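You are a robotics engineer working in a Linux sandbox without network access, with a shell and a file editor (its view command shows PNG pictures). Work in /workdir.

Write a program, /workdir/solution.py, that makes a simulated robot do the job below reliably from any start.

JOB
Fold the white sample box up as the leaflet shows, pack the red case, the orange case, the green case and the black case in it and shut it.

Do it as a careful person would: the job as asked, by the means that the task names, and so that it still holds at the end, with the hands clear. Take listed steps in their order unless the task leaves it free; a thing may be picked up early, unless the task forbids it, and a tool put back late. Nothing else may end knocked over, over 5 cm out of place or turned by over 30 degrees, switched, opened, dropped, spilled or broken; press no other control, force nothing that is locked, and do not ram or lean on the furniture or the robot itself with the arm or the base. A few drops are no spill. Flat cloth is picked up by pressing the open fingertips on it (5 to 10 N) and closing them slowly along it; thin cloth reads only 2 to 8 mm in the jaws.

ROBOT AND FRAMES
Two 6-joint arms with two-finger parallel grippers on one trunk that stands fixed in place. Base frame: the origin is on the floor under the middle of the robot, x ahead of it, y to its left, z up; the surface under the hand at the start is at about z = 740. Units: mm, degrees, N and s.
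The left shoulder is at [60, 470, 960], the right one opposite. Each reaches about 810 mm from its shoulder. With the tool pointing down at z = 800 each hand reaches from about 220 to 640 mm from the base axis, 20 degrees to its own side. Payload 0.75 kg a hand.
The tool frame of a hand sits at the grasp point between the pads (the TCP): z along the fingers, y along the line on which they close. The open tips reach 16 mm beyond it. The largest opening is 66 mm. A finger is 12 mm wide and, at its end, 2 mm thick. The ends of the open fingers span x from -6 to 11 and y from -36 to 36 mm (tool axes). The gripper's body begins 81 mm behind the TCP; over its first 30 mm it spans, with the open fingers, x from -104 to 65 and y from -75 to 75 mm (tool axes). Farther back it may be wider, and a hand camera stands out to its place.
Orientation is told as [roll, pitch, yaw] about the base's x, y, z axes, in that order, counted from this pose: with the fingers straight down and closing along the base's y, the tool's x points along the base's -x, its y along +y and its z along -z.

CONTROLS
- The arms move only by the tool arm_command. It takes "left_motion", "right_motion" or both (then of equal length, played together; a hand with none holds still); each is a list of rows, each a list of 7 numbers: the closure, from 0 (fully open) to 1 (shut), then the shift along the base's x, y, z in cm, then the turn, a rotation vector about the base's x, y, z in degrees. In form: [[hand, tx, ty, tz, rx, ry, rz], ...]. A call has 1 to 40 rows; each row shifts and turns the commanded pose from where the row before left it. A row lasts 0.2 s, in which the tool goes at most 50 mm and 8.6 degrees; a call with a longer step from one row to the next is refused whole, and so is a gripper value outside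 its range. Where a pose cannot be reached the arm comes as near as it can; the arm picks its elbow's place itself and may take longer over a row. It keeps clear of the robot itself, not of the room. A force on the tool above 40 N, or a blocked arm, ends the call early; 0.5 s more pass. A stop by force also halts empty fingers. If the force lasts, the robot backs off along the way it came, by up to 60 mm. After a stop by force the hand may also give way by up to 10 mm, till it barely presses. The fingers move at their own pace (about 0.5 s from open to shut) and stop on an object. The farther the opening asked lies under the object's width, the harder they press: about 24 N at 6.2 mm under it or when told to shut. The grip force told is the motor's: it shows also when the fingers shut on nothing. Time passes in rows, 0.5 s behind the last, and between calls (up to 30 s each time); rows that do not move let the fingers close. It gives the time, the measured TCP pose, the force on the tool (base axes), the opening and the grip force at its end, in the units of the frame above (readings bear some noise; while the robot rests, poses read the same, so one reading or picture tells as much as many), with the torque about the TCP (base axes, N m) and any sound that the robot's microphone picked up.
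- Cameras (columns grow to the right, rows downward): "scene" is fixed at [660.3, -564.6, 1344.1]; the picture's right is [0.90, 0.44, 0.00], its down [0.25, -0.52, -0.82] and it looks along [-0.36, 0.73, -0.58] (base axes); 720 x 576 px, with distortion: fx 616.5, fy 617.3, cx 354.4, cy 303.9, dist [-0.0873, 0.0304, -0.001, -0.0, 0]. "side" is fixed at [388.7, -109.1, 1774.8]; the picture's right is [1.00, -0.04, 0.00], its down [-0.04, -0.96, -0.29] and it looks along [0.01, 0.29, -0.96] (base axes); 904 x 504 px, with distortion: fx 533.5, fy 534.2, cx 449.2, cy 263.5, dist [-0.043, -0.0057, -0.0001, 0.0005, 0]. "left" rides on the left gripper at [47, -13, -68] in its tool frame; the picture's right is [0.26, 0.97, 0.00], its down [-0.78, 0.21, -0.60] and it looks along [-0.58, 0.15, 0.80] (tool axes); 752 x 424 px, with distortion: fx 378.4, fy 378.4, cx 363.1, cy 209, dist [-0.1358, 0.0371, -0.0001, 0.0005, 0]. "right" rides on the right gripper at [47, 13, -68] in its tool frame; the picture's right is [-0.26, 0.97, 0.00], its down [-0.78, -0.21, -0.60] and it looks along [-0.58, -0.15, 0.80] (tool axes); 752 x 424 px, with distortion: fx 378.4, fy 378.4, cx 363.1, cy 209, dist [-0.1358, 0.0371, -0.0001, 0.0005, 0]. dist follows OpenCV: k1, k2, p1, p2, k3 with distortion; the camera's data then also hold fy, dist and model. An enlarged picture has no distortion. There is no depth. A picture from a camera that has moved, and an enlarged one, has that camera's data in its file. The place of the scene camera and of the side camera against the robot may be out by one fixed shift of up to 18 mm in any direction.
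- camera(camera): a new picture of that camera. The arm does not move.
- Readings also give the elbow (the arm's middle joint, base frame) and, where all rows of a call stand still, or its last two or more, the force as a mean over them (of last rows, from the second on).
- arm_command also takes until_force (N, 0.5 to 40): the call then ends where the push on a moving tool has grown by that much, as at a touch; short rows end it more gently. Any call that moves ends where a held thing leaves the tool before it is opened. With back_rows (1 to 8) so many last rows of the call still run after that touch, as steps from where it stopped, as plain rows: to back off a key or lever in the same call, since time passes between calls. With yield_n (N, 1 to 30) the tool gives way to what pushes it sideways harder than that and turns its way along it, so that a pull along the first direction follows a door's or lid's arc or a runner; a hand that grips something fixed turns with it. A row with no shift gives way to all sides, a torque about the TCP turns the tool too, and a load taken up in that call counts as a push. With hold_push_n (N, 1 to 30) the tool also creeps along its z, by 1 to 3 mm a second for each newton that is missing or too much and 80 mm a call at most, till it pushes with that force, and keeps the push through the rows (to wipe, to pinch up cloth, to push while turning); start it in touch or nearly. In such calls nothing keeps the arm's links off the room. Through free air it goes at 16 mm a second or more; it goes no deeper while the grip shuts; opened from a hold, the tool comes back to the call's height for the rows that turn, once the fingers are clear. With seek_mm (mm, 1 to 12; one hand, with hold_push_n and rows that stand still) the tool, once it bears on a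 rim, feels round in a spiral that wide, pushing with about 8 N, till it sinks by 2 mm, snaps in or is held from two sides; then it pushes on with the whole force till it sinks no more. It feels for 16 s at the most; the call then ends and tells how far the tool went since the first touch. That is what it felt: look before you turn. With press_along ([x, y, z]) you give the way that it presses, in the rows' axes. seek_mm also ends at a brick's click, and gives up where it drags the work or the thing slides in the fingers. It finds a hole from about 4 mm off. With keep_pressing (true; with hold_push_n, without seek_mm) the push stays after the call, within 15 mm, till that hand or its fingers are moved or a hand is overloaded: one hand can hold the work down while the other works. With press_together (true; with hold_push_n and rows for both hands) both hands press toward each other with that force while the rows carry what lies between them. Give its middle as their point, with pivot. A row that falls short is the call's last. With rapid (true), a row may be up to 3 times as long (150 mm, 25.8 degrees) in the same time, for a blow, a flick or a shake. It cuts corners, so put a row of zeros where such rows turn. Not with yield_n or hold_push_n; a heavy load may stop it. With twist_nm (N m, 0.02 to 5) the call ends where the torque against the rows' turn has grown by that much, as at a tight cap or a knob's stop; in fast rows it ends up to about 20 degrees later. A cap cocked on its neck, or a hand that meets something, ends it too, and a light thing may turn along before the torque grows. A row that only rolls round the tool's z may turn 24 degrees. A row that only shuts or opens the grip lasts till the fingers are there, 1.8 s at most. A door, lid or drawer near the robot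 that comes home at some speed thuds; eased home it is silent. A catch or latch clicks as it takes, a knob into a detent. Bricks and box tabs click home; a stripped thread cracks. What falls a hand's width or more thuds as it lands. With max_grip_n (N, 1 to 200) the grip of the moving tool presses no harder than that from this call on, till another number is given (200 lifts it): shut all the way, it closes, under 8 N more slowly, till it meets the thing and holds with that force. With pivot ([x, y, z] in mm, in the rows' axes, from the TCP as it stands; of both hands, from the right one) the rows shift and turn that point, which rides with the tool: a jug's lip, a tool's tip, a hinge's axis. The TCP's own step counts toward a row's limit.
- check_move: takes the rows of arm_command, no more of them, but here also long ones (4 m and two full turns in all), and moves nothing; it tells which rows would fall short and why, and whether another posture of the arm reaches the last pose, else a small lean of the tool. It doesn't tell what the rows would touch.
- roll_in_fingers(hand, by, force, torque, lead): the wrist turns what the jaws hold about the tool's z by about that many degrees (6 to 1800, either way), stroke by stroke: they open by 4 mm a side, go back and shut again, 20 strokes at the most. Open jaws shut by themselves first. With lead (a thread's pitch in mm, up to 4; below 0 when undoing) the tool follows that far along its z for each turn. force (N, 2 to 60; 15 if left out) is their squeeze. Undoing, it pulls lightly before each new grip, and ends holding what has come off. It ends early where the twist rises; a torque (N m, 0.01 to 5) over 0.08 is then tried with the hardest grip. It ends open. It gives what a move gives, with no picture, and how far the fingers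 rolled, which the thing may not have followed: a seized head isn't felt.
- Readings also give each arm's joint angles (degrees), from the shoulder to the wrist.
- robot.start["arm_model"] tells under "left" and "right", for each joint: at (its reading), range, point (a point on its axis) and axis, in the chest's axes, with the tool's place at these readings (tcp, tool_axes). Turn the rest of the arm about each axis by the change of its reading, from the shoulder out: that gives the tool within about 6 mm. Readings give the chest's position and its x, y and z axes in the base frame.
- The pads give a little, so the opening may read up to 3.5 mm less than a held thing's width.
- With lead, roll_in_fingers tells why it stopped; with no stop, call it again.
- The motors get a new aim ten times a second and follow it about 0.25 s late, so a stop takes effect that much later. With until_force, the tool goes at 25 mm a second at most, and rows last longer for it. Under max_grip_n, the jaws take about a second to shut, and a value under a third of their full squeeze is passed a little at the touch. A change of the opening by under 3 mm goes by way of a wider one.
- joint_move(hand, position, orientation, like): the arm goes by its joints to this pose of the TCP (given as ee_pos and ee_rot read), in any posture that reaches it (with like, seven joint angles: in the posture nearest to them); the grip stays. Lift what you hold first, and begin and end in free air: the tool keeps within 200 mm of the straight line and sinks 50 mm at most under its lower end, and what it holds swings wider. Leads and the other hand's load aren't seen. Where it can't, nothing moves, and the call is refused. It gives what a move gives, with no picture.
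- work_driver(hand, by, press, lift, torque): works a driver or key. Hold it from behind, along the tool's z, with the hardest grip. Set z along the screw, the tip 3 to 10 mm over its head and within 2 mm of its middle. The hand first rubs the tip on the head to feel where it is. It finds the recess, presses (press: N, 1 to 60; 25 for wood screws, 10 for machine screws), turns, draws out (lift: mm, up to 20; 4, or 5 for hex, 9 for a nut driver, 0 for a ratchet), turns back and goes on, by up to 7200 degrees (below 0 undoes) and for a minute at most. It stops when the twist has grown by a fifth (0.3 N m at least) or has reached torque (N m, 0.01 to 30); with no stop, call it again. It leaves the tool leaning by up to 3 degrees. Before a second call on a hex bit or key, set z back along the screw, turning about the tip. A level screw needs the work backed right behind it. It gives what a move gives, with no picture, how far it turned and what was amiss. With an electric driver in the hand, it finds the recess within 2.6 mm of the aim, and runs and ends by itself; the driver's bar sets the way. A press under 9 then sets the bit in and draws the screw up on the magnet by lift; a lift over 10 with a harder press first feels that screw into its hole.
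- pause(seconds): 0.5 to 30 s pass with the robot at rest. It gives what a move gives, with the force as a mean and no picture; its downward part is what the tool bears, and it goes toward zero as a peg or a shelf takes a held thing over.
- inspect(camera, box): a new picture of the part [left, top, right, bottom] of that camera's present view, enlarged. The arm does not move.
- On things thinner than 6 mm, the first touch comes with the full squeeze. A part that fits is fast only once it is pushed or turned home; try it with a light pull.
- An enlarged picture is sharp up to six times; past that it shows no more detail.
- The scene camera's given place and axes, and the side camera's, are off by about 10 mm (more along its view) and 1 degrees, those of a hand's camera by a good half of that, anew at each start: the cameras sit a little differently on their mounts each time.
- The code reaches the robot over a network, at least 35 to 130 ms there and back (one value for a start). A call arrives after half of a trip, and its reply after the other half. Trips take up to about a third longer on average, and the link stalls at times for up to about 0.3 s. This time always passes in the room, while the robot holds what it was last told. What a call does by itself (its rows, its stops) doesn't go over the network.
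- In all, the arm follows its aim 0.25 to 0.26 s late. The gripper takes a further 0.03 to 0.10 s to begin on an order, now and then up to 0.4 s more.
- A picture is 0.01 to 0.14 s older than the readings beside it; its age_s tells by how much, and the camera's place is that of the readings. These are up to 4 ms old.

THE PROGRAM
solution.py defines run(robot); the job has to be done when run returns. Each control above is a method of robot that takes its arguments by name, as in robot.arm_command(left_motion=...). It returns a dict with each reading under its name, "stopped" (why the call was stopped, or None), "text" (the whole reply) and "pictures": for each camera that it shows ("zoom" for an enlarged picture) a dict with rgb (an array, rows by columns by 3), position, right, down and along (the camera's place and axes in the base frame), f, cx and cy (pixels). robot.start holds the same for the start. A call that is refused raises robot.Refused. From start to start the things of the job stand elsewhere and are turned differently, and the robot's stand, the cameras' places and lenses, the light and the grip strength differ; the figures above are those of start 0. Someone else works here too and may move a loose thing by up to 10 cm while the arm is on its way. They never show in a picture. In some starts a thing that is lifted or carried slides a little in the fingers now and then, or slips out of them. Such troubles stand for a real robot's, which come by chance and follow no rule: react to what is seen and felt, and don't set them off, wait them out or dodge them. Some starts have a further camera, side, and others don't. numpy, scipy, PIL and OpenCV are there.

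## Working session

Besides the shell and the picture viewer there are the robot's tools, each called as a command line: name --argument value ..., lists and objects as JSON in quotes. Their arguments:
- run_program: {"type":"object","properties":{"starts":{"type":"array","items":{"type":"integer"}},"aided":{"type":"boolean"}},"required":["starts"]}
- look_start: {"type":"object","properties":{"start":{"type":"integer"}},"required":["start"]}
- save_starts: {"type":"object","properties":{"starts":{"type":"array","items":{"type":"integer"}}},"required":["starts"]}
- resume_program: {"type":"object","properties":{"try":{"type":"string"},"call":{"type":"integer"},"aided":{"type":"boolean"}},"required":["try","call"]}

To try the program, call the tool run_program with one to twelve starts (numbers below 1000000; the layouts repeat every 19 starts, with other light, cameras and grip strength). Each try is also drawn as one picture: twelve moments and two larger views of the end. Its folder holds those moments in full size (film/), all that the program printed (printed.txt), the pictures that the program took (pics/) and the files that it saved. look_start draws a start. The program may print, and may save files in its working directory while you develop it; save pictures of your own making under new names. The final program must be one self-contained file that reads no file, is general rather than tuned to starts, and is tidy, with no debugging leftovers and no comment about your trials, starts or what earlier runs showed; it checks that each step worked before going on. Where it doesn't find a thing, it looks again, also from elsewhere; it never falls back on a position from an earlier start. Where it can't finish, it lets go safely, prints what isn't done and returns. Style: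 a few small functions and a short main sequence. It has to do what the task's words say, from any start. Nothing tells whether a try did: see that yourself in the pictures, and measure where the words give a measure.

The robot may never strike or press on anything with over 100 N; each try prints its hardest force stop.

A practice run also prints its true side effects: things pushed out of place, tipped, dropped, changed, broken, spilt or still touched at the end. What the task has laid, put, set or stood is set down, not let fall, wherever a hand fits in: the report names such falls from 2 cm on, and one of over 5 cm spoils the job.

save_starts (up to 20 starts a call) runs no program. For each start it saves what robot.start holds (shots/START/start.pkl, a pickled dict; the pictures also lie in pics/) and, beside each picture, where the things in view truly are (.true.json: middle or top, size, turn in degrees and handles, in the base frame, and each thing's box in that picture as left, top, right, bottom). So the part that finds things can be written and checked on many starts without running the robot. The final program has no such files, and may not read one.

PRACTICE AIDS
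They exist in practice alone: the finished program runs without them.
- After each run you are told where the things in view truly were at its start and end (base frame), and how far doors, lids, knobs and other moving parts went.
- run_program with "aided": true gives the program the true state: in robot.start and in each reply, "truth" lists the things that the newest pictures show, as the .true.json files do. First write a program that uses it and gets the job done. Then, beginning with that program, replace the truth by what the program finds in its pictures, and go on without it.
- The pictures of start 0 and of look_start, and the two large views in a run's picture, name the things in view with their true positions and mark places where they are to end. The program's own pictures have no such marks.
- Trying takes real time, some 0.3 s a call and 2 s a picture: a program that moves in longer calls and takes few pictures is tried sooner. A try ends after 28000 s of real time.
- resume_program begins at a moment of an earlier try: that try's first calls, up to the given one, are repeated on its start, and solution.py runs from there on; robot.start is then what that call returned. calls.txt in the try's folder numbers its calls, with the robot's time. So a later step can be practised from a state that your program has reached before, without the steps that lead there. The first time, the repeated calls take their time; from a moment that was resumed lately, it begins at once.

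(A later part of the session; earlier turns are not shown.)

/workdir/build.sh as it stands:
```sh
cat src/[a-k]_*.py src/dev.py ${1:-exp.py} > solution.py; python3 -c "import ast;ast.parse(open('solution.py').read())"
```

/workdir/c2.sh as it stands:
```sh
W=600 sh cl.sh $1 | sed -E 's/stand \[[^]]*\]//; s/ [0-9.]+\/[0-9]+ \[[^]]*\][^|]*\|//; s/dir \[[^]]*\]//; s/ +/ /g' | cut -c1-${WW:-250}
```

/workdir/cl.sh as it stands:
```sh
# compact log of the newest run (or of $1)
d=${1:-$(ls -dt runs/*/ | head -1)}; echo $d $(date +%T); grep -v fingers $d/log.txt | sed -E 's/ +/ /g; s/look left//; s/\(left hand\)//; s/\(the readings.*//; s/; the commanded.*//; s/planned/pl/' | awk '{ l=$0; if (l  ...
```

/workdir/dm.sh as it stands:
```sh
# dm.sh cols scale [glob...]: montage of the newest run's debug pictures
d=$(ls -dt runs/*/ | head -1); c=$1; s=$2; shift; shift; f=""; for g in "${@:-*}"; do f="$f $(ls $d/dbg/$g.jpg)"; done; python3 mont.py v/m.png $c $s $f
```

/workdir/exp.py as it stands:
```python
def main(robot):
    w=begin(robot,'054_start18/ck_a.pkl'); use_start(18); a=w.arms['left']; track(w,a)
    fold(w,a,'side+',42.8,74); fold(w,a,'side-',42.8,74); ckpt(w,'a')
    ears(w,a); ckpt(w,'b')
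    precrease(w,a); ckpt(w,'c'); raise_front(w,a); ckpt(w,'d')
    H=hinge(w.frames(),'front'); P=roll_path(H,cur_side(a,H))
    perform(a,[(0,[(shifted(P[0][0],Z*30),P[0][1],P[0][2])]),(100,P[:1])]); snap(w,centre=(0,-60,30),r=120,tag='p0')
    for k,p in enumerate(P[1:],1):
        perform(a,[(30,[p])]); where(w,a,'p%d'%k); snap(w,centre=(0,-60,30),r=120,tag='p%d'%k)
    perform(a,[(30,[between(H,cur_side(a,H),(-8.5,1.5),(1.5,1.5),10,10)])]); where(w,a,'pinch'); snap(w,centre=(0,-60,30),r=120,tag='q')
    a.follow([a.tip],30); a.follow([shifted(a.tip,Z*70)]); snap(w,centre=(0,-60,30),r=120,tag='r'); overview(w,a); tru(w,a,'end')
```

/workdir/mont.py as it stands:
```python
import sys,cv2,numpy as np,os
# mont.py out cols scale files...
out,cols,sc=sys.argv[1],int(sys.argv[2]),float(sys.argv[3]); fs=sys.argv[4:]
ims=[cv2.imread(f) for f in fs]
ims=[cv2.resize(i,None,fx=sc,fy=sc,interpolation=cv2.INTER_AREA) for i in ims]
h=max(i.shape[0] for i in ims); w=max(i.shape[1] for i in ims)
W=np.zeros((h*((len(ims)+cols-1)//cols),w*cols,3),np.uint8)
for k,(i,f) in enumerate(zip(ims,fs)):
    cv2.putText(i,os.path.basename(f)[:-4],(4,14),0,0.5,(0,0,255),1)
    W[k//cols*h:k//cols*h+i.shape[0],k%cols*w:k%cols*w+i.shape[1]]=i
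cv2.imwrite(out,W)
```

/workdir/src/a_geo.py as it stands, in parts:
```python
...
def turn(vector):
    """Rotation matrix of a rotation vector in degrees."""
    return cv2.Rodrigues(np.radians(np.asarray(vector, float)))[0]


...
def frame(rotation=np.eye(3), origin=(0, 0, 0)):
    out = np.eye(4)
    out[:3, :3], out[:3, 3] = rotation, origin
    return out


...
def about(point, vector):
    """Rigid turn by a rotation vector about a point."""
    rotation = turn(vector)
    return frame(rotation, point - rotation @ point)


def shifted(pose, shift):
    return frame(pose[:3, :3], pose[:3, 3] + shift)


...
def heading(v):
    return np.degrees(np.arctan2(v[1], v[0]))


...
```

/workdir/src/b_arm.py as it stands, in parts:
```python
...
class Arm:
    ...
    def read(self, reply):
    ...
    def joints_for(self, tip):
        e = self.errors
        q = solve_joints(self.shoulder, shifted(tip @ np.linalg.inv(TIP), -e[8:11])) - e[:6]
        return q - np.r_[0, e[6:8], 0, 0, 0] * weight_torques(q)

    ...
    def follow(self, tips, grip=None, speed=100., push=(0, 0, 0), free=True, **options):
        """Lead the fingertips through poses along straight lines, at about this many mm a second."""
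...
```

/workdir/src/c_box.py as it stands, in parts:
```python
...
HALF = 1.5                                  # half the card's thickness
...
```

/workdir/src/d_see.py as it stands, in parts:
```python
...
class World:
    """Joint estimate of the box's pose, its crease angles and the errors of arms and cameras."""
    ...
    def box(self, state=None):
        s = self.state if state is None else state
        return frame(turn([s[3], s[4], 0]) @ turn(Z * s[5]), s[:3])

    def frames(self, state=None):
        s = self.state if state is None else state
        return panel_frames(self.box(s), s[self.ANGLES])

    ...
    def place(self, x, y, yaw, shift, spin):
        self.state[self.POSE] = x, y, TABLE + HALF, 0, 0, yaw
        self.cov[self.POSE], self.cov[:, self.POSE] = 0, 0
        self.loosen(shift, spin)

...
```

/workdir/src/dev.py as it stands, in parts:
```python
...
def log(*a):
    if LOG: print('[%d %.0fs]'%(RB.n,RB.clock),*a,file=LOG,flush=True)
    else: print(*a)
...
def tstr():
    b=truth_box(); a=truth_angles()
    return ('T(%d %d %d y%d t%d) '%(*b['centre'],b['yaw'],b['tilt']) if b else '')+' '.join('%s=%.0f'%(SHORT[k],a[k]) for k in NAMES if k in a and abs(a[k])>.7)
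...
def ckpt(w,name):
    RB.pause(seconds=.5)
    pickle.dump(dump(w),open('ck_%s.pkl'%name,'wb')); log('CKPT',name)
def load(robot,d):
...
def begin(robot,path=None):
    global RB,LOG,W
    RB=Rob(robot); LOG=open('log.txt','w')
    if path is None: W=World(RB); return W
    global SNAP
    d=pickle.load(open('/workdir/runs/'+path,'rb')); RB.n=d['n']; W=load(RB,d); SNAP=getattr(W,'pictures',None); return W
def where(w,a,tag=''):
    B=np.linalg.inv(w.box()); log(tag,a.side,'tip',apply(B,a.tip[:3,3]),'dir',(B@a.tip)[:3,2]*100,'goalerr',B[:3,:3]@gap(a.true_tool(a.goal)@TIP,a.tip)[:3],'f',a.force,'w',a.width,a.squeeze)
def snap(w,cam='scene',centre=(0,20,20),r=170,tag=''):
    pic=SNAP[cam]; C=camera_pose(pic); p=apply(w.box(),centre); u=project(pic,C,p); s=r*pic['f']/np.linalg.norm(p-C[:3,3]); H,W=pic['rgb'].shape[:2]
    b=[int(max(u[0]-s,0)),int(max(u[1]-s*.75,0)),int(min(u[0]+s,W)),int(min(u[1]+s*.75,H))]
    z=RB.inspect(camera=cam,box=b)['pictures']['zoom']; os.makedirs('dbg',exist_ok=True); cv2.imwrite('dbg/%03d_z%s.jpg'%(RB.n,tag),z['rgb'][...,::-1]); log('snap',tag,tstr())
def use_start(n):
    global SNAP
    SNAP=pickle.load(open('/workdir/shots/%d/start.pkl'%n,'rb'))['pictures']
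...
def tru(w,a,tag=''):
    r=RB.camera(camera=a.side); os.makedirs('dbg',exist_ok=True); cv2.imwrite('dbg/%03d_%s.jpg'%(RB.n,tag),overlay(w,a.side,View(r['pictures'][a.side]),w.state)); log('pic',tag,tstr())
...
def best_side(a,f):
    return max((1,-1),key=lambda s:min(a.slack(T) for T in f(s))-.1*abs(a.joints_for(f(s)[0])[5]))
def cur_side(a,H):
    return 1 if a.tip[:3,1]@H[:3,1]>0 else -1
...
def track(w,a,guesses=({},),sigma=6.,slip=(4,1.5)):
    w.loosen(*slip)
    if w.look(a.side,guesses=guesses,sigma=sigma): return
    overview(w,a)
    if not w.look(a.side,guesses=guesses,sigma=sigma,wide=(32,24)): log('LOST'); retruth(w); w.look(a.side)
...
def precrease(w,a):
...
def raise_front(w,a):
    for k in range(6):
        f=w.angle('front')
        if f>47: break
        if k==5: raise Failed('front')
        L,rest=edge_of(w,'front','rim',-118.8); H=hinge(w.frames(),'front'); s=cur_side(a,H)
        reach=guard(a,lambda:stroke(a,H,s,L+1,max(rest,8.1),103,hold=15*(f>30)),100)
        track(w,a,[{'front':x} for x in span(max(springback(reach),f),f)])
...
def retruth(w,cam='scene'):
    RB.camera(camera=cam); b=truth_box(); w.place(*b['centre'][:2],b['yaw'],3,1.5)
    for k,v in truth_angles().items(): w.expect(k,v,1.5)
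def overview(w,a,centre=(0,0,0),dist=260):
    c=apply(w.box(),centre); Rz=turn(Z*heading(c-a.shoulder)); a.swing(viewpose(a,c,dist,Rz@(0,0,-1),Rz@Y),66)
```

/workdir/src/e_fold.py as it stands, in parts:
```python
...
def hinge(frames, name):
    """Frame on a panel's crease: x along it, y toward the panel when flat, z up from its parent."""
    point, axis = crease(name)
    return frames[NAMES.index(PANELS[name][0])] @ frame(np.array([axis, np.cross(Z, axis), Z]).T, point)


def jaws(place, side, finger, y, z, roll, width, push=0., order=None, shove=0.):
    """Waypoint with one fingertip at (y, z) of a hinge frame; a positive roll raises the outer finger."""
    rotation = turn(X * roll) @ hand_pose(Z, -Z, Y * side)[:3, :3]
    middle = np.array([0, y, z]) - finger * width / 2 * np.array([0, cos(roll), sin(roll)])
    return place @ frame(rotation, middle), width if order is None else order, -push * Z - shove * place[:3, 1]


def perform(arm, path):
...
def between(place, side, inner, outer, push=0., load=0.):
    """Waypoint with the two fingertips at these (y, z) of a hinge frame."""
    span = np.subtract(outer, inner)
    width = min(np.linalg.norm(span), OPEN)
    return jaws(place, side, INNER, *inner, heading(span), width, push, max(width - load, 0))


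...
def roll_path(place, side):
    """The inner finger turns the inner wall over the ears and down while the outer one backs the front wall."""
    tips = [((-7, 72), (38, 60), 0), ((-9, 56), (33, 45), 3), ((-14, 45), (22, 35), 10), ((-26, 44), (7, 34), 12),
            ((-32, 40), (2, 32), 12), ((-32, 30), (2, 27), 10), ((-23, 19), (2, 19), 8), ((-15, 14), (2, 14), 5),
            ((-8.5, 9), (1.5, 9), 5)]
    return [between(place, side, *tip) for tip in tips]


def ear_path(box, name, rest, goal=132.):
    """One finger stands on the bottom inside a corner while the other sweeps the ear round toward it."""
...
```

```bash
cd /workdir && sed -i "s#054_start18/ck_a.pkl#013_start18/ck_cal.pkl#" exp.py && sh build.sh && N=3 python3 mock.py 18 013_start18/ck_cal.pkl 2>&1 | tail -5; cat mock.py | head -60
```

```text
[156 320s] snap r T(404 214 741 y31 t0) 
[158 322s] pic end T(404 214 741 y31 t0) 

"""Kinematic dry run of solution.py, to catch Python errors: python3 mock.py START"""
import sys,os,pickle,copy,numpy as np,cv2
n=int(sys.argv[1]); S=pickle.load(open('/workdir/shots/%d/start.pkl'%n,'rb')); os.makedirs('/tmp/mock',exist_ok=True); os.chdir('/tmp/mock')
G={}; exec(compile(open('/workdir/solution.py').read(),'solution.py','exec'),G)
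import json
class M:
    class Refused(Exception): pass
    def __init__(s):
        s.start=copy.copy(S); s.st={k:v for k,v in S.items() if k!='pictures'}; s.t=0; s.T={}
        s.truth=json.load(open('/workdir/shots/%d/pics/000_scene.true.json'%n))['things']; s.start['truth']=s.truth
        if len(sys.argv)>2:
            d=pickle.load(open('/workdir/runs/'+sys.argv[2],'rb'))
            for k in('left','right'): s.set(k,d['arms'][k]['aim'])
            s.start.update(s.st)
        for k in('left','right'):
            r,p,y=s.st[k+'_ee_rot']; t=G['turn']; s.T[k]=G['frame'](t(G['Z']*y)@t(G['Y']*p)@t(G['X']*r)@G['DOWN'],s.st[k+'_ee_pos'])
    def set(s,k,T):
        from scipy.spatial.transform import Rotation as R
        s.T[k]=T; s.st[k+'_ee_pos']=list(T[:3,3]); s.st[k+'_ee_rot']=list(R.from_matrix(T[:3,:3]@G['DOWN'].T).as_euler('xyz',degrees=True))
    def rep(s,**k): return dict(s.st,clock=s.t,stopped=None,text='chest axes\n',pictures={},truth=s.truth)|k
    def arm_command(s,**kw):
        for k in('left','right'):
            rows=kw.get(k+'_motion')
            if rows:
                assert 1<=len(rows)<=40; T=s.T[k]
                for r in rows:
                    assert 0<=r[0]<=1 and np.linalg.norm(r[1:4])<=5 and np.linalg.norm(r[4:])<=8.6 and np.isfinite(r).all(),r
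                    T=G['advance'](T,np.r_[np.array(r[1:4])*10,r[4:]])
                s.set(k,T); s.st[k+'_gripper_width']=min(66*(1-rows[-1][0])+3,66); s.st[k+'_gripper_force']=10.; m=len(rows)
        s.t+=.2*m+.6; return s.rep()
    def pause(s,seconds): s.t+=seconds; return s.rep()
    def camera(s,camera): return s.rep(pictures={camera:S['pictures'].get(camera,S['pictures']['scene'])})
    def inspect(s,camera,box): return s.rep(pictures={'zoom':S['pictures']['scene']})
G['World'].look=lambda s,name,fingers=False,guesses=({},),sigma=6.,**k:([s.expect(a,b,2) for a,b in guesses[0].items()],.9)[1]
G['ang']=G['ang']; G['run'](M()); L=open('log.txt').read().split('\n'); print('\n'.join(l[:160] for l in L[-int(os.environ.get('N',6)):]))
```

resume_program --try "013_start18" --call 8 --aided true

```text
start 18: the program ran to its end; ended at 317 s after 124 calls; force stops 0; side effects: none; picture: runs/056_start18/film.png
truly, at the start (base frame, mm): white sample box middle [404.0, 214.0, 741.0], turned 31.0 degrees; case middle [617.0, 96.0, 748.0], turned -80.0 degrees; white sample box inside top [403.0, 216.0, 743.0], turned 31.0 degrees; case middle [542.0, -77.0, 748.0], turned 33.0 degrees; case middle [657.0, -128.0, 748.0], turned 2.0 degrees; case middle [413.0, -58.0, 748.0], turned -4.0 degrees; white sample box left side middle [311.0, 158.0, 741.0], turned to 0.0 degrees (shut 90.0, open 0.0); white sample box front wall middle [451.0, 137.0, 741.0], turned to -0.0 degrees (shut 90.0, open 0.0); white sample box left front ear middle [360.0, 79.0, 741.0], turned to -0.0 degrees (shut 90.0, open 0.0); white sample box wall top middle [464.0, 116.0, 741.0], turned to -0.0 degrees (shut 90.0, open 0.0); white sample box back wall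 middle [356.0, 292.0, 741.0], turned to -0.0 degrees (shut 90.0, open 0.0); white sample box left back ear middle [265.0, 235.0, 741.0], turned to 0.0 degrees (shut 90.0, open 0.0); white sample box inner wall middle [477.0, 95.0, 741.0], turned to 0.0 degrees (shut 90.0, open 0.0); white sample box right side middle [496.0, 271.0, 741.0], turned to 0.0 degrees (shut 90.0, open 0.0); white sample box right front ear middle [544.0, 191.0, 741.0], turned to -0.0 degrees (shut 90.0, open 0.0); white sample box right back ear middle [449.0, 347.0, 741.0], turned to 0.0 degrees (shut 90.0, open 0.0)
truly, at the end (base frame, mm): white sample box middle [400.0, 239.0, 741.0], turned 13.0 degrees; case middle [617.0, 96.0, 748.0], turned -80.0 degrees; white sample box inside top [400.0, 240.0, 743.0], turned 13.0 degrees; case middle [542.0, -77.0, 748.0], turned 33.0 degrees; case middle [657.0, -128.0, 748.0], turned 2.0 degrees; case middle [413.0, -58.0, 748.0], turned -4.0 degrees; white sample box left back ear middle [315.0, 295.0, 767.0], turned to 68.0 degrees (shut 90.0, open 0.0); white sample box left side middle [311.0, 217.0, 763.0], turned to 76.9 degrees (shut 90.0, open 0.0); white sample box back wall middle [379.0, 327.0, 742.0], turned to 0.2 degrees (shut 90.0, open 0.0); white sample box right back ear middle [451.0, 327.0, 768.0], turned to 69.0 degrees (shut 90.0, open 0.0); white sample box left front ear middle [330.0, 127.0, 762.0], turned to -5.9 degrees (shut 90.0, open 0.0); white sample box right side middle [489.0, 260.0, 763.0], turned to 75.8 degrees (shut 90.0, open 0.0); white sample box right front ear middle [484.0, 179.0, 768.0], turned to 64.9 degrees (shut 90.0, open 0.0); white sample box front wall middle [421.0, 150.0, 742.0],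 turned to 0.7 degrees (shut 90.0, open 0.0); white sample box lid middle [359.0, 410.0, 742.0], turned to -0.3 degrees (shut 90.0, open 0.0); white sample box wall top middle [427.0, 126.0, 742.0], turned to 0.2 degrees (shut 90.0, open 0.0)
truly, parts that move: white sample box left side turns from 90 (shut) to 0 (open) degrees: 0 at the start, 0 to 144.1 on the way, 76.9 at the end; white sample box front wall turns from 90 (shut) to 0 (open) degrees: -0 at the start, -0 to 0.8 on the way, 0.7 at the end; white sample box left front ear turns from 90 (shut) to 0 (open) degrees: -0 at the start, -20.4 to 0.2 on the way, -5.9 at the end; white sample box wall top turns from 90 (shut) to 0 (open) degrees: -0 at the start, -0.1 to 0.2 on the way, 0.2 at the end; white sample box back wall turns from 90 (shut) to 0 (open) degrees: -0 at the start, -0 to 0.2 on the way, 0.2 at the end; white sample box left back ear turns from 90 (shut) to 0 (open) degrees: 0 at the start, -20.4 to 132.4 on the way, 68 at the end; white sample box inner wall turns from 90 (shut) to 0 (open) degrees: 0 at the start, 0 to 0.6 on the way, 0.5 at the end; white sample box right side turns from 90 (shut) to 0 (open) degrees: 0 at the start, 0 to 142.3 on the way, 75.8 at the end
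```

```bash
cd /workdir && sh c2.sh | tail -50; ls runs/056_start18/dbg | tail -20
```

```text
runs/056_start18/ 21:33:28
[9 0s] T(404 214 741 y31 t0) 
 22.0; c 59.7 8.4 o56.4 [-0. 1. 20.]; c 59.7 14.4 o55.1 [ 5. 1. 23.]; r16 57.8 9.5 o54.9; r28 55.4 6.3 o52.4; r40 50.6 0.1 o49.6; peak 50.6 0.1 o49.6 pl 54 d=16 [ 8. 1. 19.];[20 38s] T(402 216 742 y32 t0) s+=19
 19.0; c 58.4 8.5 o56.1 [15. -4. 17.]; r16 54.8 5.7 o52.2; r28 52.9 0.1 o48.3; !! stopped in row 15 : the held thing left the tool; r48 39.4 0.1 o43.3; peak 39.4 0.1 o43.3 pl 82 d=17 [11. -1. 20.];[31 60s] T(396 213 741 y32 t0) s+=31
 18.0; r16 52.7 2.9 o52.0; r28 43.0 0.1 o43.6; r48 25.9 0.1 o27.5; peak 25.9 0.1 o27.5 pl 105 d=23 [ 5. 6. 20.];[40 77s] T(392 210 741 y32 t0) s+=57
 13.0; r48 18.0 7.7 o18.5; peak 18.0 7.7 o18.5 pl 144 d=36 [-1. 9. 18.];[47 95s] T(393 207 741 y32 t0) s+=73
 12.0; r48 23.0 7.2 o20.6; peak 23.0 7.2 o20.6 pl 144 d=40 [ 4. 7. 17.];[54 112s] T(396 207 741 y32 t0) s+=78 fe+=-1 be+=-1
 25.0; c 56.0 0.1 o56.4 [-5. -3. 22.]; c 55.3 17.9 o49.8 [-7. -2. 24.]; r16 48.5 0.2 o49.8; peak 48.5 0.2 o49.8 pl 21 d=12 [-8. 1. 22.];[62 125s] T(393 209 741 y31 t0) s+=78 fe+=-1
 22.0; c 58.1 5.9 o56.4 [ 3. -9. 23.]; c 57.7 14.5 o53.5 [-3. -1. 18.]; r16 55.9 9.0 o53.0; r28 53.3 4.1 o50.8; r40 49.3 0.1 o47.9; peak 49.3 0.1 o47.9 pl 52 d=14 [-6. -1. 22.];[72 143s] T(390 210 741 y30 t0) s+=78 s-=16 fe+=-1
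 24.0; c 59.5 8.9 o56.1 [ 2. -8. 20.]; r16 54.9 1.9 o53.5; r28 49.9 3.9 o48.5; r48 41.5 5.2 o40.5; peak 41.5 5.2 o40.5 pl 80 d=18 [-17. 1. 27.];[81 163s] T(392 215 741 y29 t0) s+=77 s-=37 fe+=-1
 18.0; r48 11.2 0.1 o12.4; peak 11.2 0.1 o12.4 pl 144 d=26 [-16. 3. 24.];[87 180s] T(408 227 741 y30 t0) s+=77 s-=62
[89 184s] T(408 227 741 y30 t0) s+=77 s-=62 be+=-1
 12.0; r48 21.2 0.0 o20.2; peak 21.2 0.0 o20.2 pl 144 d=39 [-15. -1. 21.]; !! stopped in row 1 : the held thing left the tool;[97 209s] T(410 230 741 y30 t0) s+=77 s-=74 fe-=-1 be+=-1 be-=-1
 12.0; !! stopped in row 28 : the held thing left the tool; r48 21.1 3.9 o20.6; peak 21.1 3.9 o20.6 pl 144 d=40 [-15. 1. 25.];[104 227s] T(409 232 741 y29 t0) s+=77 s-=80 fe+=-1 fe-=-6 be+=-1 be-=-6
[105 229s] CKPT a
[112 252s] T(401 249 742 y21 t0) s+=75 s-=80 fe+=66 fe-=-6 be+=-1 be-=-6
[119 275s] T(401 249 741 y21 t0) s+=76 s-=80 fe+=65 fe-=-6 be+=69 be-=-6
[126 302s] T(400 239 741 y13 t0) s+=76 s-=77 fe+=65 fe-=-6 be+=69 be-=68
[129 311s] T(400 239 741 y13 t0) s+=76 s-=77 fe+=65 fe-=-6 be+=69 be-=68
[132 317s] T(400 239 741 y13 t0) s+=76 s-=77 fe+=65 fe-=-6 be+=69 be-=68
 ERR File "solution.py", line 914, in ears if k==2: raise Failed(name) ^^^^^^^^^^^^^^^^^^ <run_path>.Failed: front ear- ;
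009_left.jpg
020_left.jpg
031_left.jpg
040_left.jpg
047_left.jpg
054_left.jpg
062_left.jpg
072_left.jpg
081_left.jpg
087_left.jpg
089_left.jpg
097_left.jpg
104_left.jpg
112_left.jpg
119_left.jpg
126_left.jpg
129_left.jpg
132_left.jpg
```

```bash
cd /workdir && cat > lib.py <<'E'
import sys,os,pickle,numpy as np,cv2,glob
src=''.join(open(f).read() for f in sorted(glob.glob('/workdir/src/[a-k]_*.py'))+['/workdir/src/dev.py'])
exec(compile(src,'src','exec'))
class R0:
    def __init__(s,n): s.start=pickle.load(open('/workdir/shots/%d/start.pkl'%n,'rb'))
def world(n=18,x=410,y=215,yaw=35,**ang):
    w=World(R0(n)); w.place(x,y,yaw,1,1); return w
def qs(a,path):
    Q=np.array([a.joints_for(p[0]) for st in path for p in st[1]]); return Q.min(0),Q.max(0)
E
python3 -c "
from lib import *
for pose in [(400,239,13),(410,215,35),(410,215,60),(410,215,0),(430,200,45)]:
  w=world(18,*pose); a=w.arms['left']; print(pose)
  for n in ('front ear+','back ear+','back ear-','front ear-'): print(n,*qs(a,ear_path(w.box(),n,-5)))
"
```

```text
(400, 239, 13)
front ear+ [-31.7  35.9  76.   -6.3  49.1 -89.6] [-29.7  43.5  86.3  -0.   60.2  -0.7]
back ear+ [-25.   26.6  95.6   1.5  45.6 -77. ] [-21.5  37.2  99.9   6.9  57.1   7.8]
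back ear- [-40.5   9.5 122.1  -1.1  35.3  82.7] [-37.8  24.2 128.1   8.4  49.7 157.6]
front ear- [-48.2  21.7 106.2  -7.6  33.7  83.2] [-44.6  30.9 112.4   0.9  50.4 172.3]
(410, 215, 35)
front ear+ [ -30.2   37.5   74.    -5.8   49.9 -111.3] [-28.6  44.7  85.    2.2  61.4 -22. ]
back ear+ [-26.1  24.8  97.9  -1.   45.9 -98.2] [-22.8  36.  103.    6.8  57.4 -15.6]
back ear- [-46.3  16.1 111.1  -4.4  41.8  55.5] [-43.8  29.6 117.5   5.4  53.6 133.6]
front ear- [-48.2  30.5  89.9  -5.7  41.5  57.8] [-45.6  38.3  98.3   3.7  55.9 147.7]
(410, 215, 60)
front ear+ [ -27.4   33.2   84.    -4.7   44.6 -135. ] [-25.3  40.7  93.6   4.6  57.8 -45. ]
back ear+ [ -27.    18.8  107.    -3.9   43.  -121.1] [-24.   31.6 113.    5.6  54.9 -41.5]
back ear- [-49.1  21.8 102.7  -6.4  44.4  28.7] [-45.9  33.7 108.    2.5  56.1 109.8]
front ear- [-45.3  35.4  78.8  -3.4  47.3  33.6] [-43.5  42.8  89.2   5.4  59.6 123.4]
(410, 215, 0)
front ear+ [-35.4  40.4  66.6  -6.   53.5 -80.3] [-33.4  48.2  77.8  -0.9  64.6   7.9]
back ear+ [-28.4  32.3  84.6   2.4  50.  -67.9] [-25.1  42.1  89.9   6.4  60.8  17.8]
back ear- [-39.9  12.  118.4   0.8  35.9  95.7] [-37.   25.9 124.2   8.6  50.6 171.2]
front ear- [ -49.1   22.1  104.7   -7.6   34.6 -179.6] [-45.4  31.7 110.6  -1.   51.7 178.7]
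(430, 200, 45)
front ear+ [ -29.4   40.5   68.7   -5.2   51.9 -120.8] [-27.7  47.4  80.4   3.   64.2 -31.9]
back ear+ [ -26.8   26.1   94.9   -2.1   48.  -107.9] [-23.7  37.5 100.4   6.1  59.1 -26.2]
back ear- [-47.1  21.8 101.5  -5.   45.9  44.9] [-44.4  34.3 108.    4.1  57.1 124.7]
front ear- [-46.7  36.9  77.3  -4.6  47.6  48.7] [-44.5  44.   87.3   4.2  61.  137.9]
```

```bash
cd /workdir && cat > exp.py <<'E'
def drag(w,a,p,yaw,move,spin,width=66,push=16):
    B=w.box(); P=B@frame(turn(Z*yaw),(*p,0)); s=best_side(a,lambda s:[jaws(P,s,0,0,HALF,0,width)[0]])
    def at(k,z,f): return jaws(shifted(about(P[:3,3],Z*spin*k)@P,np.r_[move,0]*k),s,0,0,z,0,width,f)
    perform(a,[(0,[at(0,60,0)]),(100,[at(0,9,0)]),(50,[at(0,1,0),at(0,HALF,push)]),(60,[at(k,HALF,push) for k in (.5,1)])]); where(w,a,'dragged')
    perform(a,[(100,[at(1,4,0),at(1,60,0)])]); E=shifted(about(P[:3,3],Z*spin)@B,np.r_[move,0]); log('expect',E[:2,3],heading(E[:,0])); retruth(w); log(tstr())
def main(robot):
    w=begin(robot,'013_start18/ck_cal.pkl'); use_start(18); a=w.arms['left']; track(w,a)
    drag(w,a,(0,0),90,(30,20),0); drag(w,a,(0,0),90,(0,0),20); drag(w,a,(108,-93),0,(0,0),15,44); drag(w,a,(108,0),0,(-20,-20),-15)
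    overview(w,a); track(w,a)
    precrease(w,a); ckpt(w,'c'); raise_front(w,a); ckpt(w,'d')
    H=hinge(w.frames(),'front'); P=roll_path(H,cur_side(a,H))
    perform(a,[(0,[(shifted(P[0][0],Z*30),P[0][1],P[0][2])]),(100,P[:1])]); snap(w,centre=(0,-60,30),r=120,tag='p0')
    for k,p in enumerate(P[1:],1):
        perform(a,[(30,[p])]); where(w,a,'p%d'%k); snap(w,centre=(0,-60,30),r=120,tag='p%d'%k)
    perform(a,[(30,[between(H,cur_side(a,H),(-8.5,1.5),(1.5,1.5),10,10)])]); where(w,a,'pinch'); snap(w,centre=(0,-60,30),r=120,tag='q')
    a.follow([a.tip],30); a.follow([shifted(a.tip,Z*70)]); snap(w,centre=(0,-60,30),r=120,tag='r'); overview(w,a); tru(w,a,'end')
E
sh build.sh && N=3 python3 mock.py 18 013_start18/ck_cal.pkl 2>&1 | tail -5
```

```text
[107 168s] snap r T(404 214 741 y31 t0) 
[109 171s] pic end T(404 214 741 y31 t0) 
```

resume_program --try "013_start18" --call 8 --aided true

```text
start 18: the program ran to its end; ended at 233 s after 123 calls; force stops 0; side effects: none; picture: runs/057_start18/film.png
truly, at the start (base frame, mm): white sample box middle [404.0, 214.0, 741.0], turned 31.0 degrees; case middle [617.0, 96.0, 748.0], turned -80.0 degrees; white sample box inside top [403.0, 216.0, 743.0], turned 31.0 degrees; case middle [542.0, -77.0, 748.0], turned 33.0 degrees; case middle [657.0, -128.0, 748.0], turned 2.0 degrees; case middle [413.0, -58.0, 748.0], turned -4.0 degrees; white sample box left side middle [311.0, 158.0, 741.0], turned to 0.0 degrees (shut 90.0, open 0.0); white sample box front wall middle [451.0, 137.0, 741.0], turned to -0.0 degrees (shut 90.0, open 0.0); white sample box left front ear middle [360.0, 79.0, 741.0], turned to -0.0 degrees (shut 90.0, open 0.0); white sample box wall top middle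 [464.0, 116.0, 741.0], turned to -0.0 degrees (shut 90.0, open 0.0); white sample box back wall middle [356.0, 292.0, 741.0], turned to -0.0 degrees (shut 90.0, open 0.0); white sample box left back ear middle [265.0, 235.0, 741.0], turned to 0.0 degrees (shut 90.0, open 0.0); white sample box inner wall middle [477.0, 95.0, 741.0], turned to 0.0 degrees (shut 90.0, open 0.0); white sample box right side middle [496.0, 271.0, 741.0], turned to 0.0 degrees (shut 90.0, open 0.0); white sample box right front ear middle [544.0, 191.0, 741.0], turned to -0.0 degrees (shut 90.0, open 0.0); white sample box right back ear middle [449.0, 347.0, 741.0], turned to 0.0 degrees (shut 90.0, open 0.0)
truly, at the end (base frame, mm): white sample box middle [334.0, 251.0, 741.0], turned 29.0 degrees; case middle [617.0, 96.0, 748.0], turned -80.0 degrees; white sample box inside top [333.0, 252.0, 743.0], turned 29.0 degrees; case middle [542.0, -77.0, 748.0], turned 33.0 degrees; case middle [657.0, -128.0, 748.0], turned 2.0 degrees; case middle [413.0, -58.0, 748.0], turned -4.0 degrees; white sample box inner wall middle [373.0, 180.0, 790.0], turned to 93.1 degrees (shut 90.0, open 0.0); white sample box back wall middle [290.0, 330.0, 742.0], turned to 0.3 degrees (shut 90.0, open 0.0); white sample box wall top middle [381.0, 165.0, 778.0], turned to 9.7 degrees (shut 90.0, open 0.0); white sample box left side middle [239.0, 198.0, 742.0], turned to 0.6 degrees (shut 90.0, open 0.0); white sample box front wall middle [374.0, 178.0, 758.0], turned to 50.7 degrees (shut 90.0, open 0.0); white sample box left back ear middle [196.0, 277.0, 742.0], turned to 0.3 degrees (shut 90.0, open 0.0); white sample box right side middle [429.0, 303.0, 742.0], turned to 0.7 degrees (shut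 90.0, open 0.0); white sample box lid middle [249.0, 405.0, 742.0], turned to -0.3 degrees (shut 90.0, open 0.0); white sample box right back ear middle [385.0, 382.0, 742.0], turned to 0.5 degrees (shut 90.0, open 0.0); white sample box left front ear middle [284.0, 117.0, 742.0], turned to 0.7 degrees (shut 90.0, open 0.0)
truly, parts that move: white sample box left side turns from 90 (shut) to 0 (open) degrees: 0 at the start, 0 to 0.7 on the way, 0.6 at the end; white sample box front wall turns from 90 (shut) to 0 (open) degrees: -0 at the start, -0.3 to 102.7 on the way, 50.7 at the end; white sample box left front ear turns from 90 (shut) to 0 (open) degrees: -0 at the start, -0 to 1.5 on the way, 0.7 at the end; white sample box wall top turns from 90 (shut) to 0 (open) degrees: -0 at the start, -0 to 21.5 on the way, 9.7 at the end; white sample box back wall turns from 90 (shut) to 0 (open) degrees: -0 at the start, -0.5 to 0.9 on the way, 0.3 at the end; white sample box left back ear turns from 90 (shut) to 0 (open) degrees: 0 at the start, 0 to 0.3 on the way, 0.3 at the end; white sample box inner wall turns from 90 (shut) to 0 (open) degrees: 0 at the start, -0.1 to 154.6 on the way, 93.1 at the end; white sample box right side turns from 90 (shut) to 0 (open) degrees: 0 at the start, 0 to 0.7 on the way, 0.7 at the end
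```

```bash
cd /workdir && sh c2.sh | tail -50
```

```text
runs/057_start18/ 21:42:36
[9 0s] T(404 214 741 y31 t0) 
 dragged left tip [26.5 2.1 1.4] goalerr [-9.6 0.7 -0.1] f [-14.8 1.9 17.5] w 66.0 0.0; expect [434.2 236. ] 31.41143727474826;[15 21s] T(424 229 741 y32 t0) 
 dragged left tip [-1. 6. 1.8] goalerr [-1. 6. 0.3] f [ 0.4 2.1 25.2] w 65.9 0.1; expect [424. 229.] 52.0;[21 28s] T(427 226 741 y32 t0) 
 dragged left tip [108.8 -91.7 1.8] goalerr [0.8 1.3 0.3] f [-5.3 0.9 15.9] w 43.8 0.0; expect [426.2 188.8] 47.0;[27 37s] T(424 193 742 y46 t0) 
 dragged left tip [90.3 3.2 1.4] goalerr [10.5 2.7 -0.1] f [16.3 0.2 18.6] w 65.7 0.1; expect [386.4 195.1] 31.0;[33 44s] T(388 194 741 y31 t0) 
[35 47s] T(388 194 741 y31 t0) 
 22.0; c 60.4 11.9 o56.4 [ 18. -19. 20.]; r16 59.0 8.1 o55.8; r28 56.5 5.3 o54.1; r40 49.3 0.0 o51.4; peak 49.3 0.0 o51.4 pl 50 d=13 [-2. 0. 21.];[45 65s] T(388 195 742 y31 t0) rim=2 in=14
 20.0; c 60.7 14.9 o56.1 [ 13. -14. 22.]; r16 58.1 6.0 o55.3; r28 54.2 1.3 o52.5; r48 45.2 0.0 o46.5; peak 45.2 0.0 o46.5 pl 72 d=14 [ 3. -5. 21.];[54 84s] T(378 210 742 y31 t0) rim=2 in=30
 15.0; r16 52.5 1.0 o52.9; r28 44.6 0.1 o44.8; r48 31.8 0.1 o32.9; peak 31.8 0.1 o32.9 pl 94 d=19 [ 6. -7. 15.];[62 99s] T(370 219 742 y31 t0) rim=4 in=45
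 13.0; r48 11.8 0.0 o12.7; peak 11.8 0.0 o12.7 pl 144 d=26 [ 7. -7. 16.];[68 116s] T(367 221 742 y30 t0) rim=4 in=78
 sweep 23.8 3.5 20.0 d -50;[76 144s] T(361 223 742 y30 t0) rim=10 in=92
[77 147s] CKPT c
 21.0; c 60.2 12.2 o56.3 [ 13. -12. 23.]; r16 59.0 7.7 o55.3; r28 57.3 6.7 o53.9; r48 48.1 0.1 o50.6; peak 48.1 0.1 o50.6 pl 64 d=13 [ 4. -3. 26.];[87 165s] T(356 230 742 y30 t0) F=20 rim=10 in=92
 17.0; r16 54.7 0.8 o53.4; r28 47.4 0.1 o47.6; r48 35.1 0.1 o36.9; peak 35.1 0.1 o36.9 pl 89 d=18 [ 9. -9. 16.];[96 182s] T(351 236 742 y29 t0) F=46 rim=10 in=92
 14.0; r28 35.7 2.1 o35.1; peak 35.7 2.1 o35.1 pl 100 d=29 [ 2. -0. 16.];[104 210s] T(346 240 741 y29 t0) F=60 rim=9 in=92
[105 212s] CKPT d
[108 215s] snap p0 T(346 240 741 y29 t0) F=60 rim=9 in=92
 p1 left tip [ -0.1 -77.7 46.6] goalerr [-0.1 3.3 -3.9] f [-7.4 6.6 3.1] w 43.4 0.0;[110 217s] snap p1 T(346 240 741 y29 t0) F=60 rim=9 in=98
 p2 left tip [ -0.7 -68.3 32.2] goalerr [-0.7 4.6 -7.8] f [-3.7 2.8 4. ] w 37.7 0.1;[112 219s] snap p2 T(347 238 741 y29 t0) F=66 rim=11 in=115
 p3 left tip [ -2.2 -53.5 24.3] goalerr [ -2.2 6. -14.7] f [ 9.2 -9.2 2. ] w 38.3 19.1;[114 220s] snap p3 T(334 259 742 y29 t0) F=48 rim=10 in=120
 p4 left tip [ -4. -44.7 16.6] goalerr [ -4. 9.3 -19.4] f [ 11.9 -10.4 0.8] w 38.2 17.6;[116 221s] snap p4 T(325 272 742 y29 t0) F=38 rim=10 in=133
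 p5 left tip [ -4.2 -45.1 11.1] goalerr [ -4.2 8.9 -17.4] f [ 10.4 -10.9 -0.6] w 37.8 16.9;[118 223s] snap p5 T(323 275 742 y29 t0) F=35 rim=11 in=144
 p6 left tip [ -3.9 -49. 3.2] goalerr [ -3.9 9.5 -15.8] f [ 9.5 -9.6 -0.2] w 37.3 28.5;[120 224s] snap p6 T(323 276 742 y29 t0) F=27 rim=14 in=155
 p7 left tip [ -4.1 -51.4 3.4] goalerr [ -4.1 11. -10.6] f [-2.4 4.1 2.9] w 37.3 28.7;[122 226s] snap p7 T(324 274 742 y29 t0) F=27 rim=15 in=154
 p8 left tip [ -4.3 -55.8 2.9] goalerr [-4.3 9.7 -6.1] f [-9.9 10.4 6.9] w 37.3 28.1;[124 227s] snap p8 T(326 270 742 y29 t0) F=27 rim=16 in=155
 pinch left tip [ -4. -57.2 1.6] goalerr [-4. 8.3 0.1] f [-11.6 11.9 22. ] w 37.3 28.5;[126 228s] snap q T(326 269 743 y29 t1) fe+=2 fe-=2 F=27 rim=17 in=154
[129 230s] snap r T(333 251 781 y29 t9) fe+=1 fe-=1 F=51 rim=10 in=125 bk=1
[131 233s] pic end T(334 251 741 y29 t0) F=51 rim=10 in=93
```

```bash
cd /workdir && bash dm.sh 4 0.5 '*_zp0*' '*_zp1*' '*_zp2*' '*_zp3*' '*_zp4*' '*_zp6*' '*_zq*' '*_zr*'
```

```text
(no output)
```

View /workdir/v/m.png

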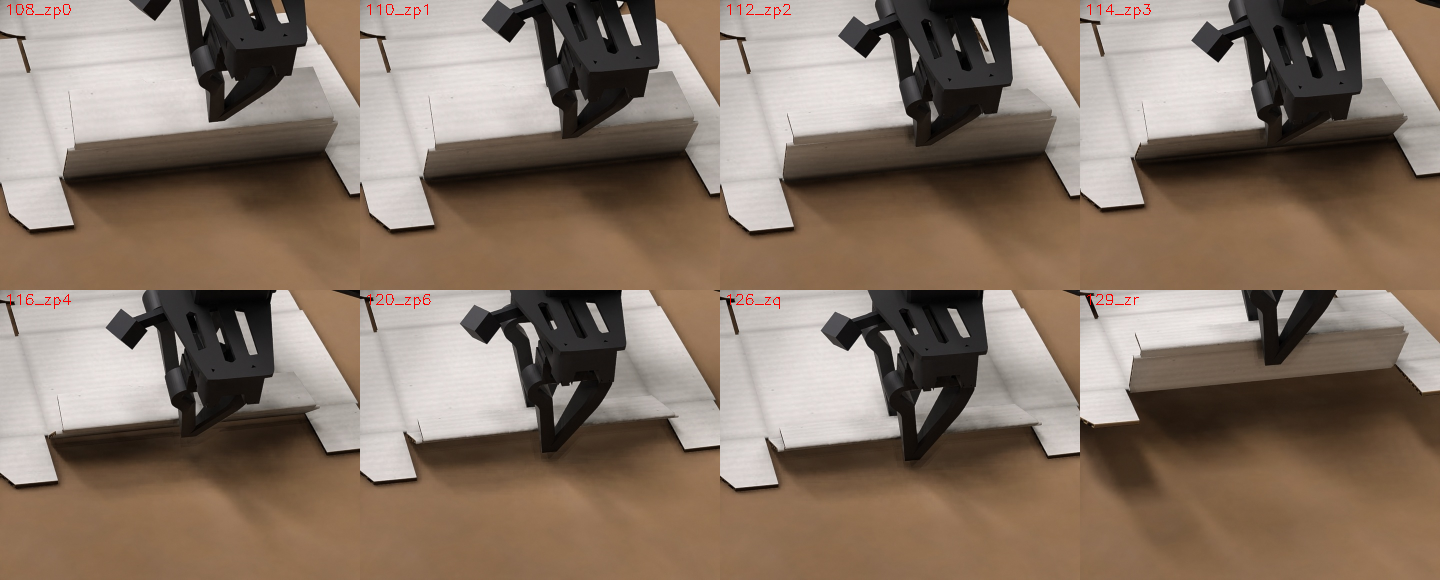

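```bash
cd /workdir && grep -l "rim=" runs/*/log.txt | head -20; grep -h -o "T([^)]*).*rim=[0-9-]*.*" runs/0[0-5]*/log.txt | grep -E "rim=(1[0-9]|[2-9][0-9])" | awk '!s[$0]++' | head -30; for f in $(grep -l "rim=[1-9][0-9]" runs/*/log.txt | head -4); do echo $f; grep -E "rim=" $f | cut -c1-200 | head -8; done
```

```text
runs/008_start13/log.txt
runs/009_start13/log.txt
runs/010_start13/log.txt
runs/011_start13/log.txt
runs/012_start13/log.txt
runs/041_start18/log.txt
runs/042_start18/log.txt
runs/045_start18/log.txt
runs/050_start10/log.txt
runs/050_start18/log.txt
runs/050_start37/log.txt
runs/050_start9/log.txt
runs/057_start18/log.txt
T(440 69 741 y-2 t0) F=2 rim=10 in=10
T(435 70 741 y-3 t0) F=1 rim=21 in=21
T(435 70 741 y-3 t0) rim=31 in=37
T(435 70 741 y-3 t0) rim=10 in=21
T(435 69 741 y-3 t0) rim=10 in=21
T(444 82 741 y1 t0) F=12 rim=23 in=35
T(445 83 741 y2 t0) F=22 rim=22 in=29
T(443 81 741 y1 t0) F=18 rim=16 in=25
T(449 93 741 y6 t0) F=38 rim=16 in=20
T(447 92 741 y5 t0) F=29 rim=14 in=22
T(409 233 741 y32 t0) s+=9 s-=30 rim=14
T(408 235 742 y31 t0) s+=9 s-=30 rim=14
T(402 229 742 y32 t0) s+=34 s-=17 rim=10
T(399 235 742 y32 t0) s+=34 s-=17 rim=19
T(397 235 742 y32 t0) s+=34 s-=17 rim=19
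T(350 324 742 y17 t0) s+=76 s-=72 fe+=69 fe-=-4 be+=70 be-=74 rim=13
T(341 336 742 y16 t0) s+=76 s-=72 fe+=69 fe-=-4 be+=70 be-=74 rim=14
T(337 343 742 y16 t0) s+=76 s-=72 fe+=69 fe-=-4 be+=70 be-=74 rim=15 in=-1
T(328 355 742 y15 t0) s+=76 s-=72 fe+=68 fe-=-4 be+=70 be-=74 rim=16
T(322 361 742 y13 t0) s+=76 s-=72 fe+=68 fe-=-4 be+=70 be-=74 rim=10 in=-1
T(317 365 742 y13 t0) s+=76 s-=72 fe+=68 fe-=-4 be+=70 be-=74 rim=10
T(312 371 742 y12 t0) s+=76 s-=72 fe+=68 fe-=-4 be+=70 be-=73 rim=10
T(361 223 742 y30 t0) rim=10 in=92
T(356 230 742 y30 t0) F=20 rim=10 in=92
T(351 236 742 y29 t0) F=46 rim=10 in=92
T(347 238 741 y29 t0) F=66 rim=11 in=115
T(334 259 742 y29 t0) F=48 rim=10 in=120
T(325 272 742 y29 t0) F=38 rim=10 in=133
T(323 275 742 y29 t0) F=35 rim=11 in=144
T(323 276 742 y29 t0) F=27 rim=14 in=155
runs/008_start13/log.txt
[59 67s] pic lift T(439 67 741 y-2 t0) F=1 rim=1
[61 68s] pic lift2 T(440 69 741 y-2 t0) F=2 rim=10 in=10
[62 68s] snap  T(440 69 741 y-2 t0) F=2 rim=10 in=10
runs/011_start13/log.txt
[58 68s] pic lift T(435 69 741 y-3 t0) F=2 rim=7 in=7
[60 69s] pic lift T(435 70 741 y-3 t0) F=1 rim=21 in=21
[62 71s] pic lift T(435 70 741 y-3 t0) rim=31 in=37
[64 73s] pic lift T(435 70 741 y-3 t0) rim=10 in=21
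[65 73s] snap in T(435 70 741 y-3 t0) rim=10 in=21
[67 75s] pic off T(435 70 741 y-3 t0) rim=10 in=21
[69 86s] pic off T(435 69 741 y-3 t0) rim=10 in=21
runs/012_start13/log.txt
[77 93s] pic under T(444 82 741 y1 t0) F=12 rim=23 in=35
[79 94s] pic in T(445 83 741 y2 t0) F=22 rim=22 in=29
[81 96s] pic off T(443 81 741 y1 t0) F=18 rim=16 in=25
[83 98s] pic in T(449 93 741 y6 t0) F=38 rim=16 in=20
[85 99s] pic off T(447 92 741 y5 t0) F=29 rim=14 in=22
runs/042_start18/log.txt
[52 88s] ang planned 68 d=22 T(409 233 741 y32 t0) s+=9 s-=30 rim=14
[55 90s] look left 0.23/154 [417.3 218.9  32.3] s+=9 s-=29 in=23 | T(408 235 742 y31 t0) s+=9 s-=30 rim=14
```

View /workdir/start0/pics/000_scene.png

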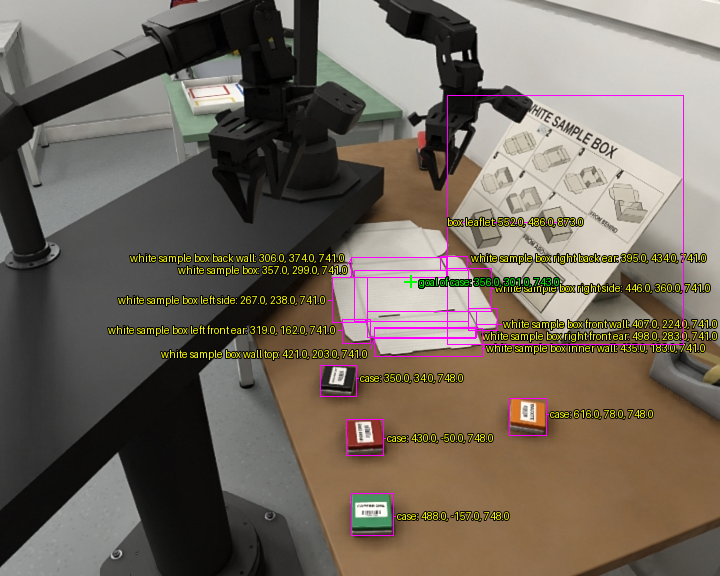

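```bash
cd /workdir && for f in runs/041_start18 runs/045_start18 runs/050_start18 runs/050_start10 runs/050_start9 runs/050_start37; do echo $f; grep -o -E "T\([^)]*\).*(rim|in)=.*" $f/log.txt | sed -E 's/[sfb]e?[+-]=[-0-9]+ ?//g' | uniq | head -9; done; grep -n -E "def stroke|def precrease" -A12 runs/050_start10/solution.py | grep -E "inside|rim|inner" | head; python3 - <<'E'
import json
for t in json.load(open('/workdir/shots/18/pics/000_side.true.json'))['things']:
    if any(k in t['name'] for k in('wall','side')): print({k:v for k,v in t.items() if k!='box'})
E
```

```text
runs/041_start18
T(398 218 742 y30 t0) rim=4 in=-1
T(397 220 742 y30 t0) rim=4 in=-1
T(391 228 742 y30 t0) rim=4
T(389 231 742 y30 t0) rim=4
runs/045_start18
T(405 225 742 y32 t0) rim=9
T(402 229 742 y32 t0) rim=10
T(399 235 742 y32 t0) rim=19
T(397 235 742 y32 t0) rim=19
runs/050_start18
runs/050_start10
runs/050_start9
runs/050_start37
T(378 278 742 y19 t0) rim=3 in=-1
T(374 287 742 y18 t0) rim=5 in=-1
T(371 294 742 y18 t0) rim=6 in=-1
T(364 303 742 y18 t0) rim=8 in=-1
T(358 313 742 y17 t0) rim=8 in=-1
T(350 324 742 y17 t0) rim=13
T(341 336 742 y16 t0) rim=14
T(337 343 742 y16 t0) rim=15 in=-1
T(328 355 742 y15 t0) rim=16
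648:def stroke_steps(length, rest, inside, goal):
649-    """Angle of the flap, roll of the hand and opening while the inner finger stays this far inside the crease."""
652-        lead = np.degrees(np.arcsin(min((height + inside * sin(roll)) / length, sin(72))))
653-        recess = .1 * (length * sin(lead) - inside * sin(roll))
654-        steps.append((roll + lead, roll, length * cos(lead) + inside * cos(roll) + HALF * sin(lead) - recess))
655-    if steps[-1][0] > 107 and inside > .65 * length:
658-            steps.append((angle, roll, (HALF + inside * sin(angle) + HALF * cos(angle)) / sin(angle - roll)))
675-    """One finger holds the card down inside a crease while the other takes the flap by its edge and folds it over.
677-    inside = min(OPEN - 5 - length * cos(rest) - HALF * sin(rest), length - 3)
678-    first, width = np.interp(rest, [2, 6, 15], [-2.8, -2, -.5]), stroke_steps(length, rest, inside, 180)[0][2]
{'name': 'white sample box inside', 'top': [403.0, 216.0, 743.0], 'size': [146.0, 101.0], 'yaw': 31.0}
{'name': 'white sample box left side', 'centre': [311.0, 158.0, 741.0], 'moves': 'turns', 'axis': [-0.52, 0.85, 0.0], 'pivot': [330.0, 169.0, 741.0], 'now': 0.0, 'shut_open': [90.0, 0.0]}
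{'name': 'white sample box front wall', 'centre': [451.0, 137.0, 741.0], 'moves': 'turns', 'axis': [-0.85, -0.52, 0.0], 'pivot': [440.0, 155.0, 741.0], 'now': -0.0, 'shut_open': [90.0, 0.0]}
{'name': 'white sample box wall top', 'centre': [464.0, 116.0, 741.0], 'moves': 'turns', 'axis': [-0.85, -0.52, 0.0], 'pivot': [462.0, 119.0, 741.0], 'now': -0.0, 'shut_open': [90.0, 0.0]}
{'name': 'white sample box back wall', 'centre': [356.0, 292.0, 741.0], 'moves': 'turns', 'axis': [0.85, 0.52, 0.0], 'pivot': [368.0, 273.0, 741.0], 'now': -0.0, 'shut_open': [90.0, 0.0]}
{'name': 'white sample box inner wall', 'centre': [477.0, 95.0, 741.0], 'handles': [[484.0, 84.0, 741.0]], 'moves': 'turns', 'axis': [-0.85, -0.52, 0.0], 'pivot': [466.0, 113.0, 741.0], 'now': 0.0, 'shut_open': [90.0, 0.0]}
{'name': 'white sample box right side', 'centre': [496.0, 271.0, 741.0], 'moves': 'turns', 'axis': [0.52, -0.85, 0.0], 'pivot': [477.0, 259.0, 741.0], 'now': 0.0, 'shut_open': [90.0, 0.0]}
```

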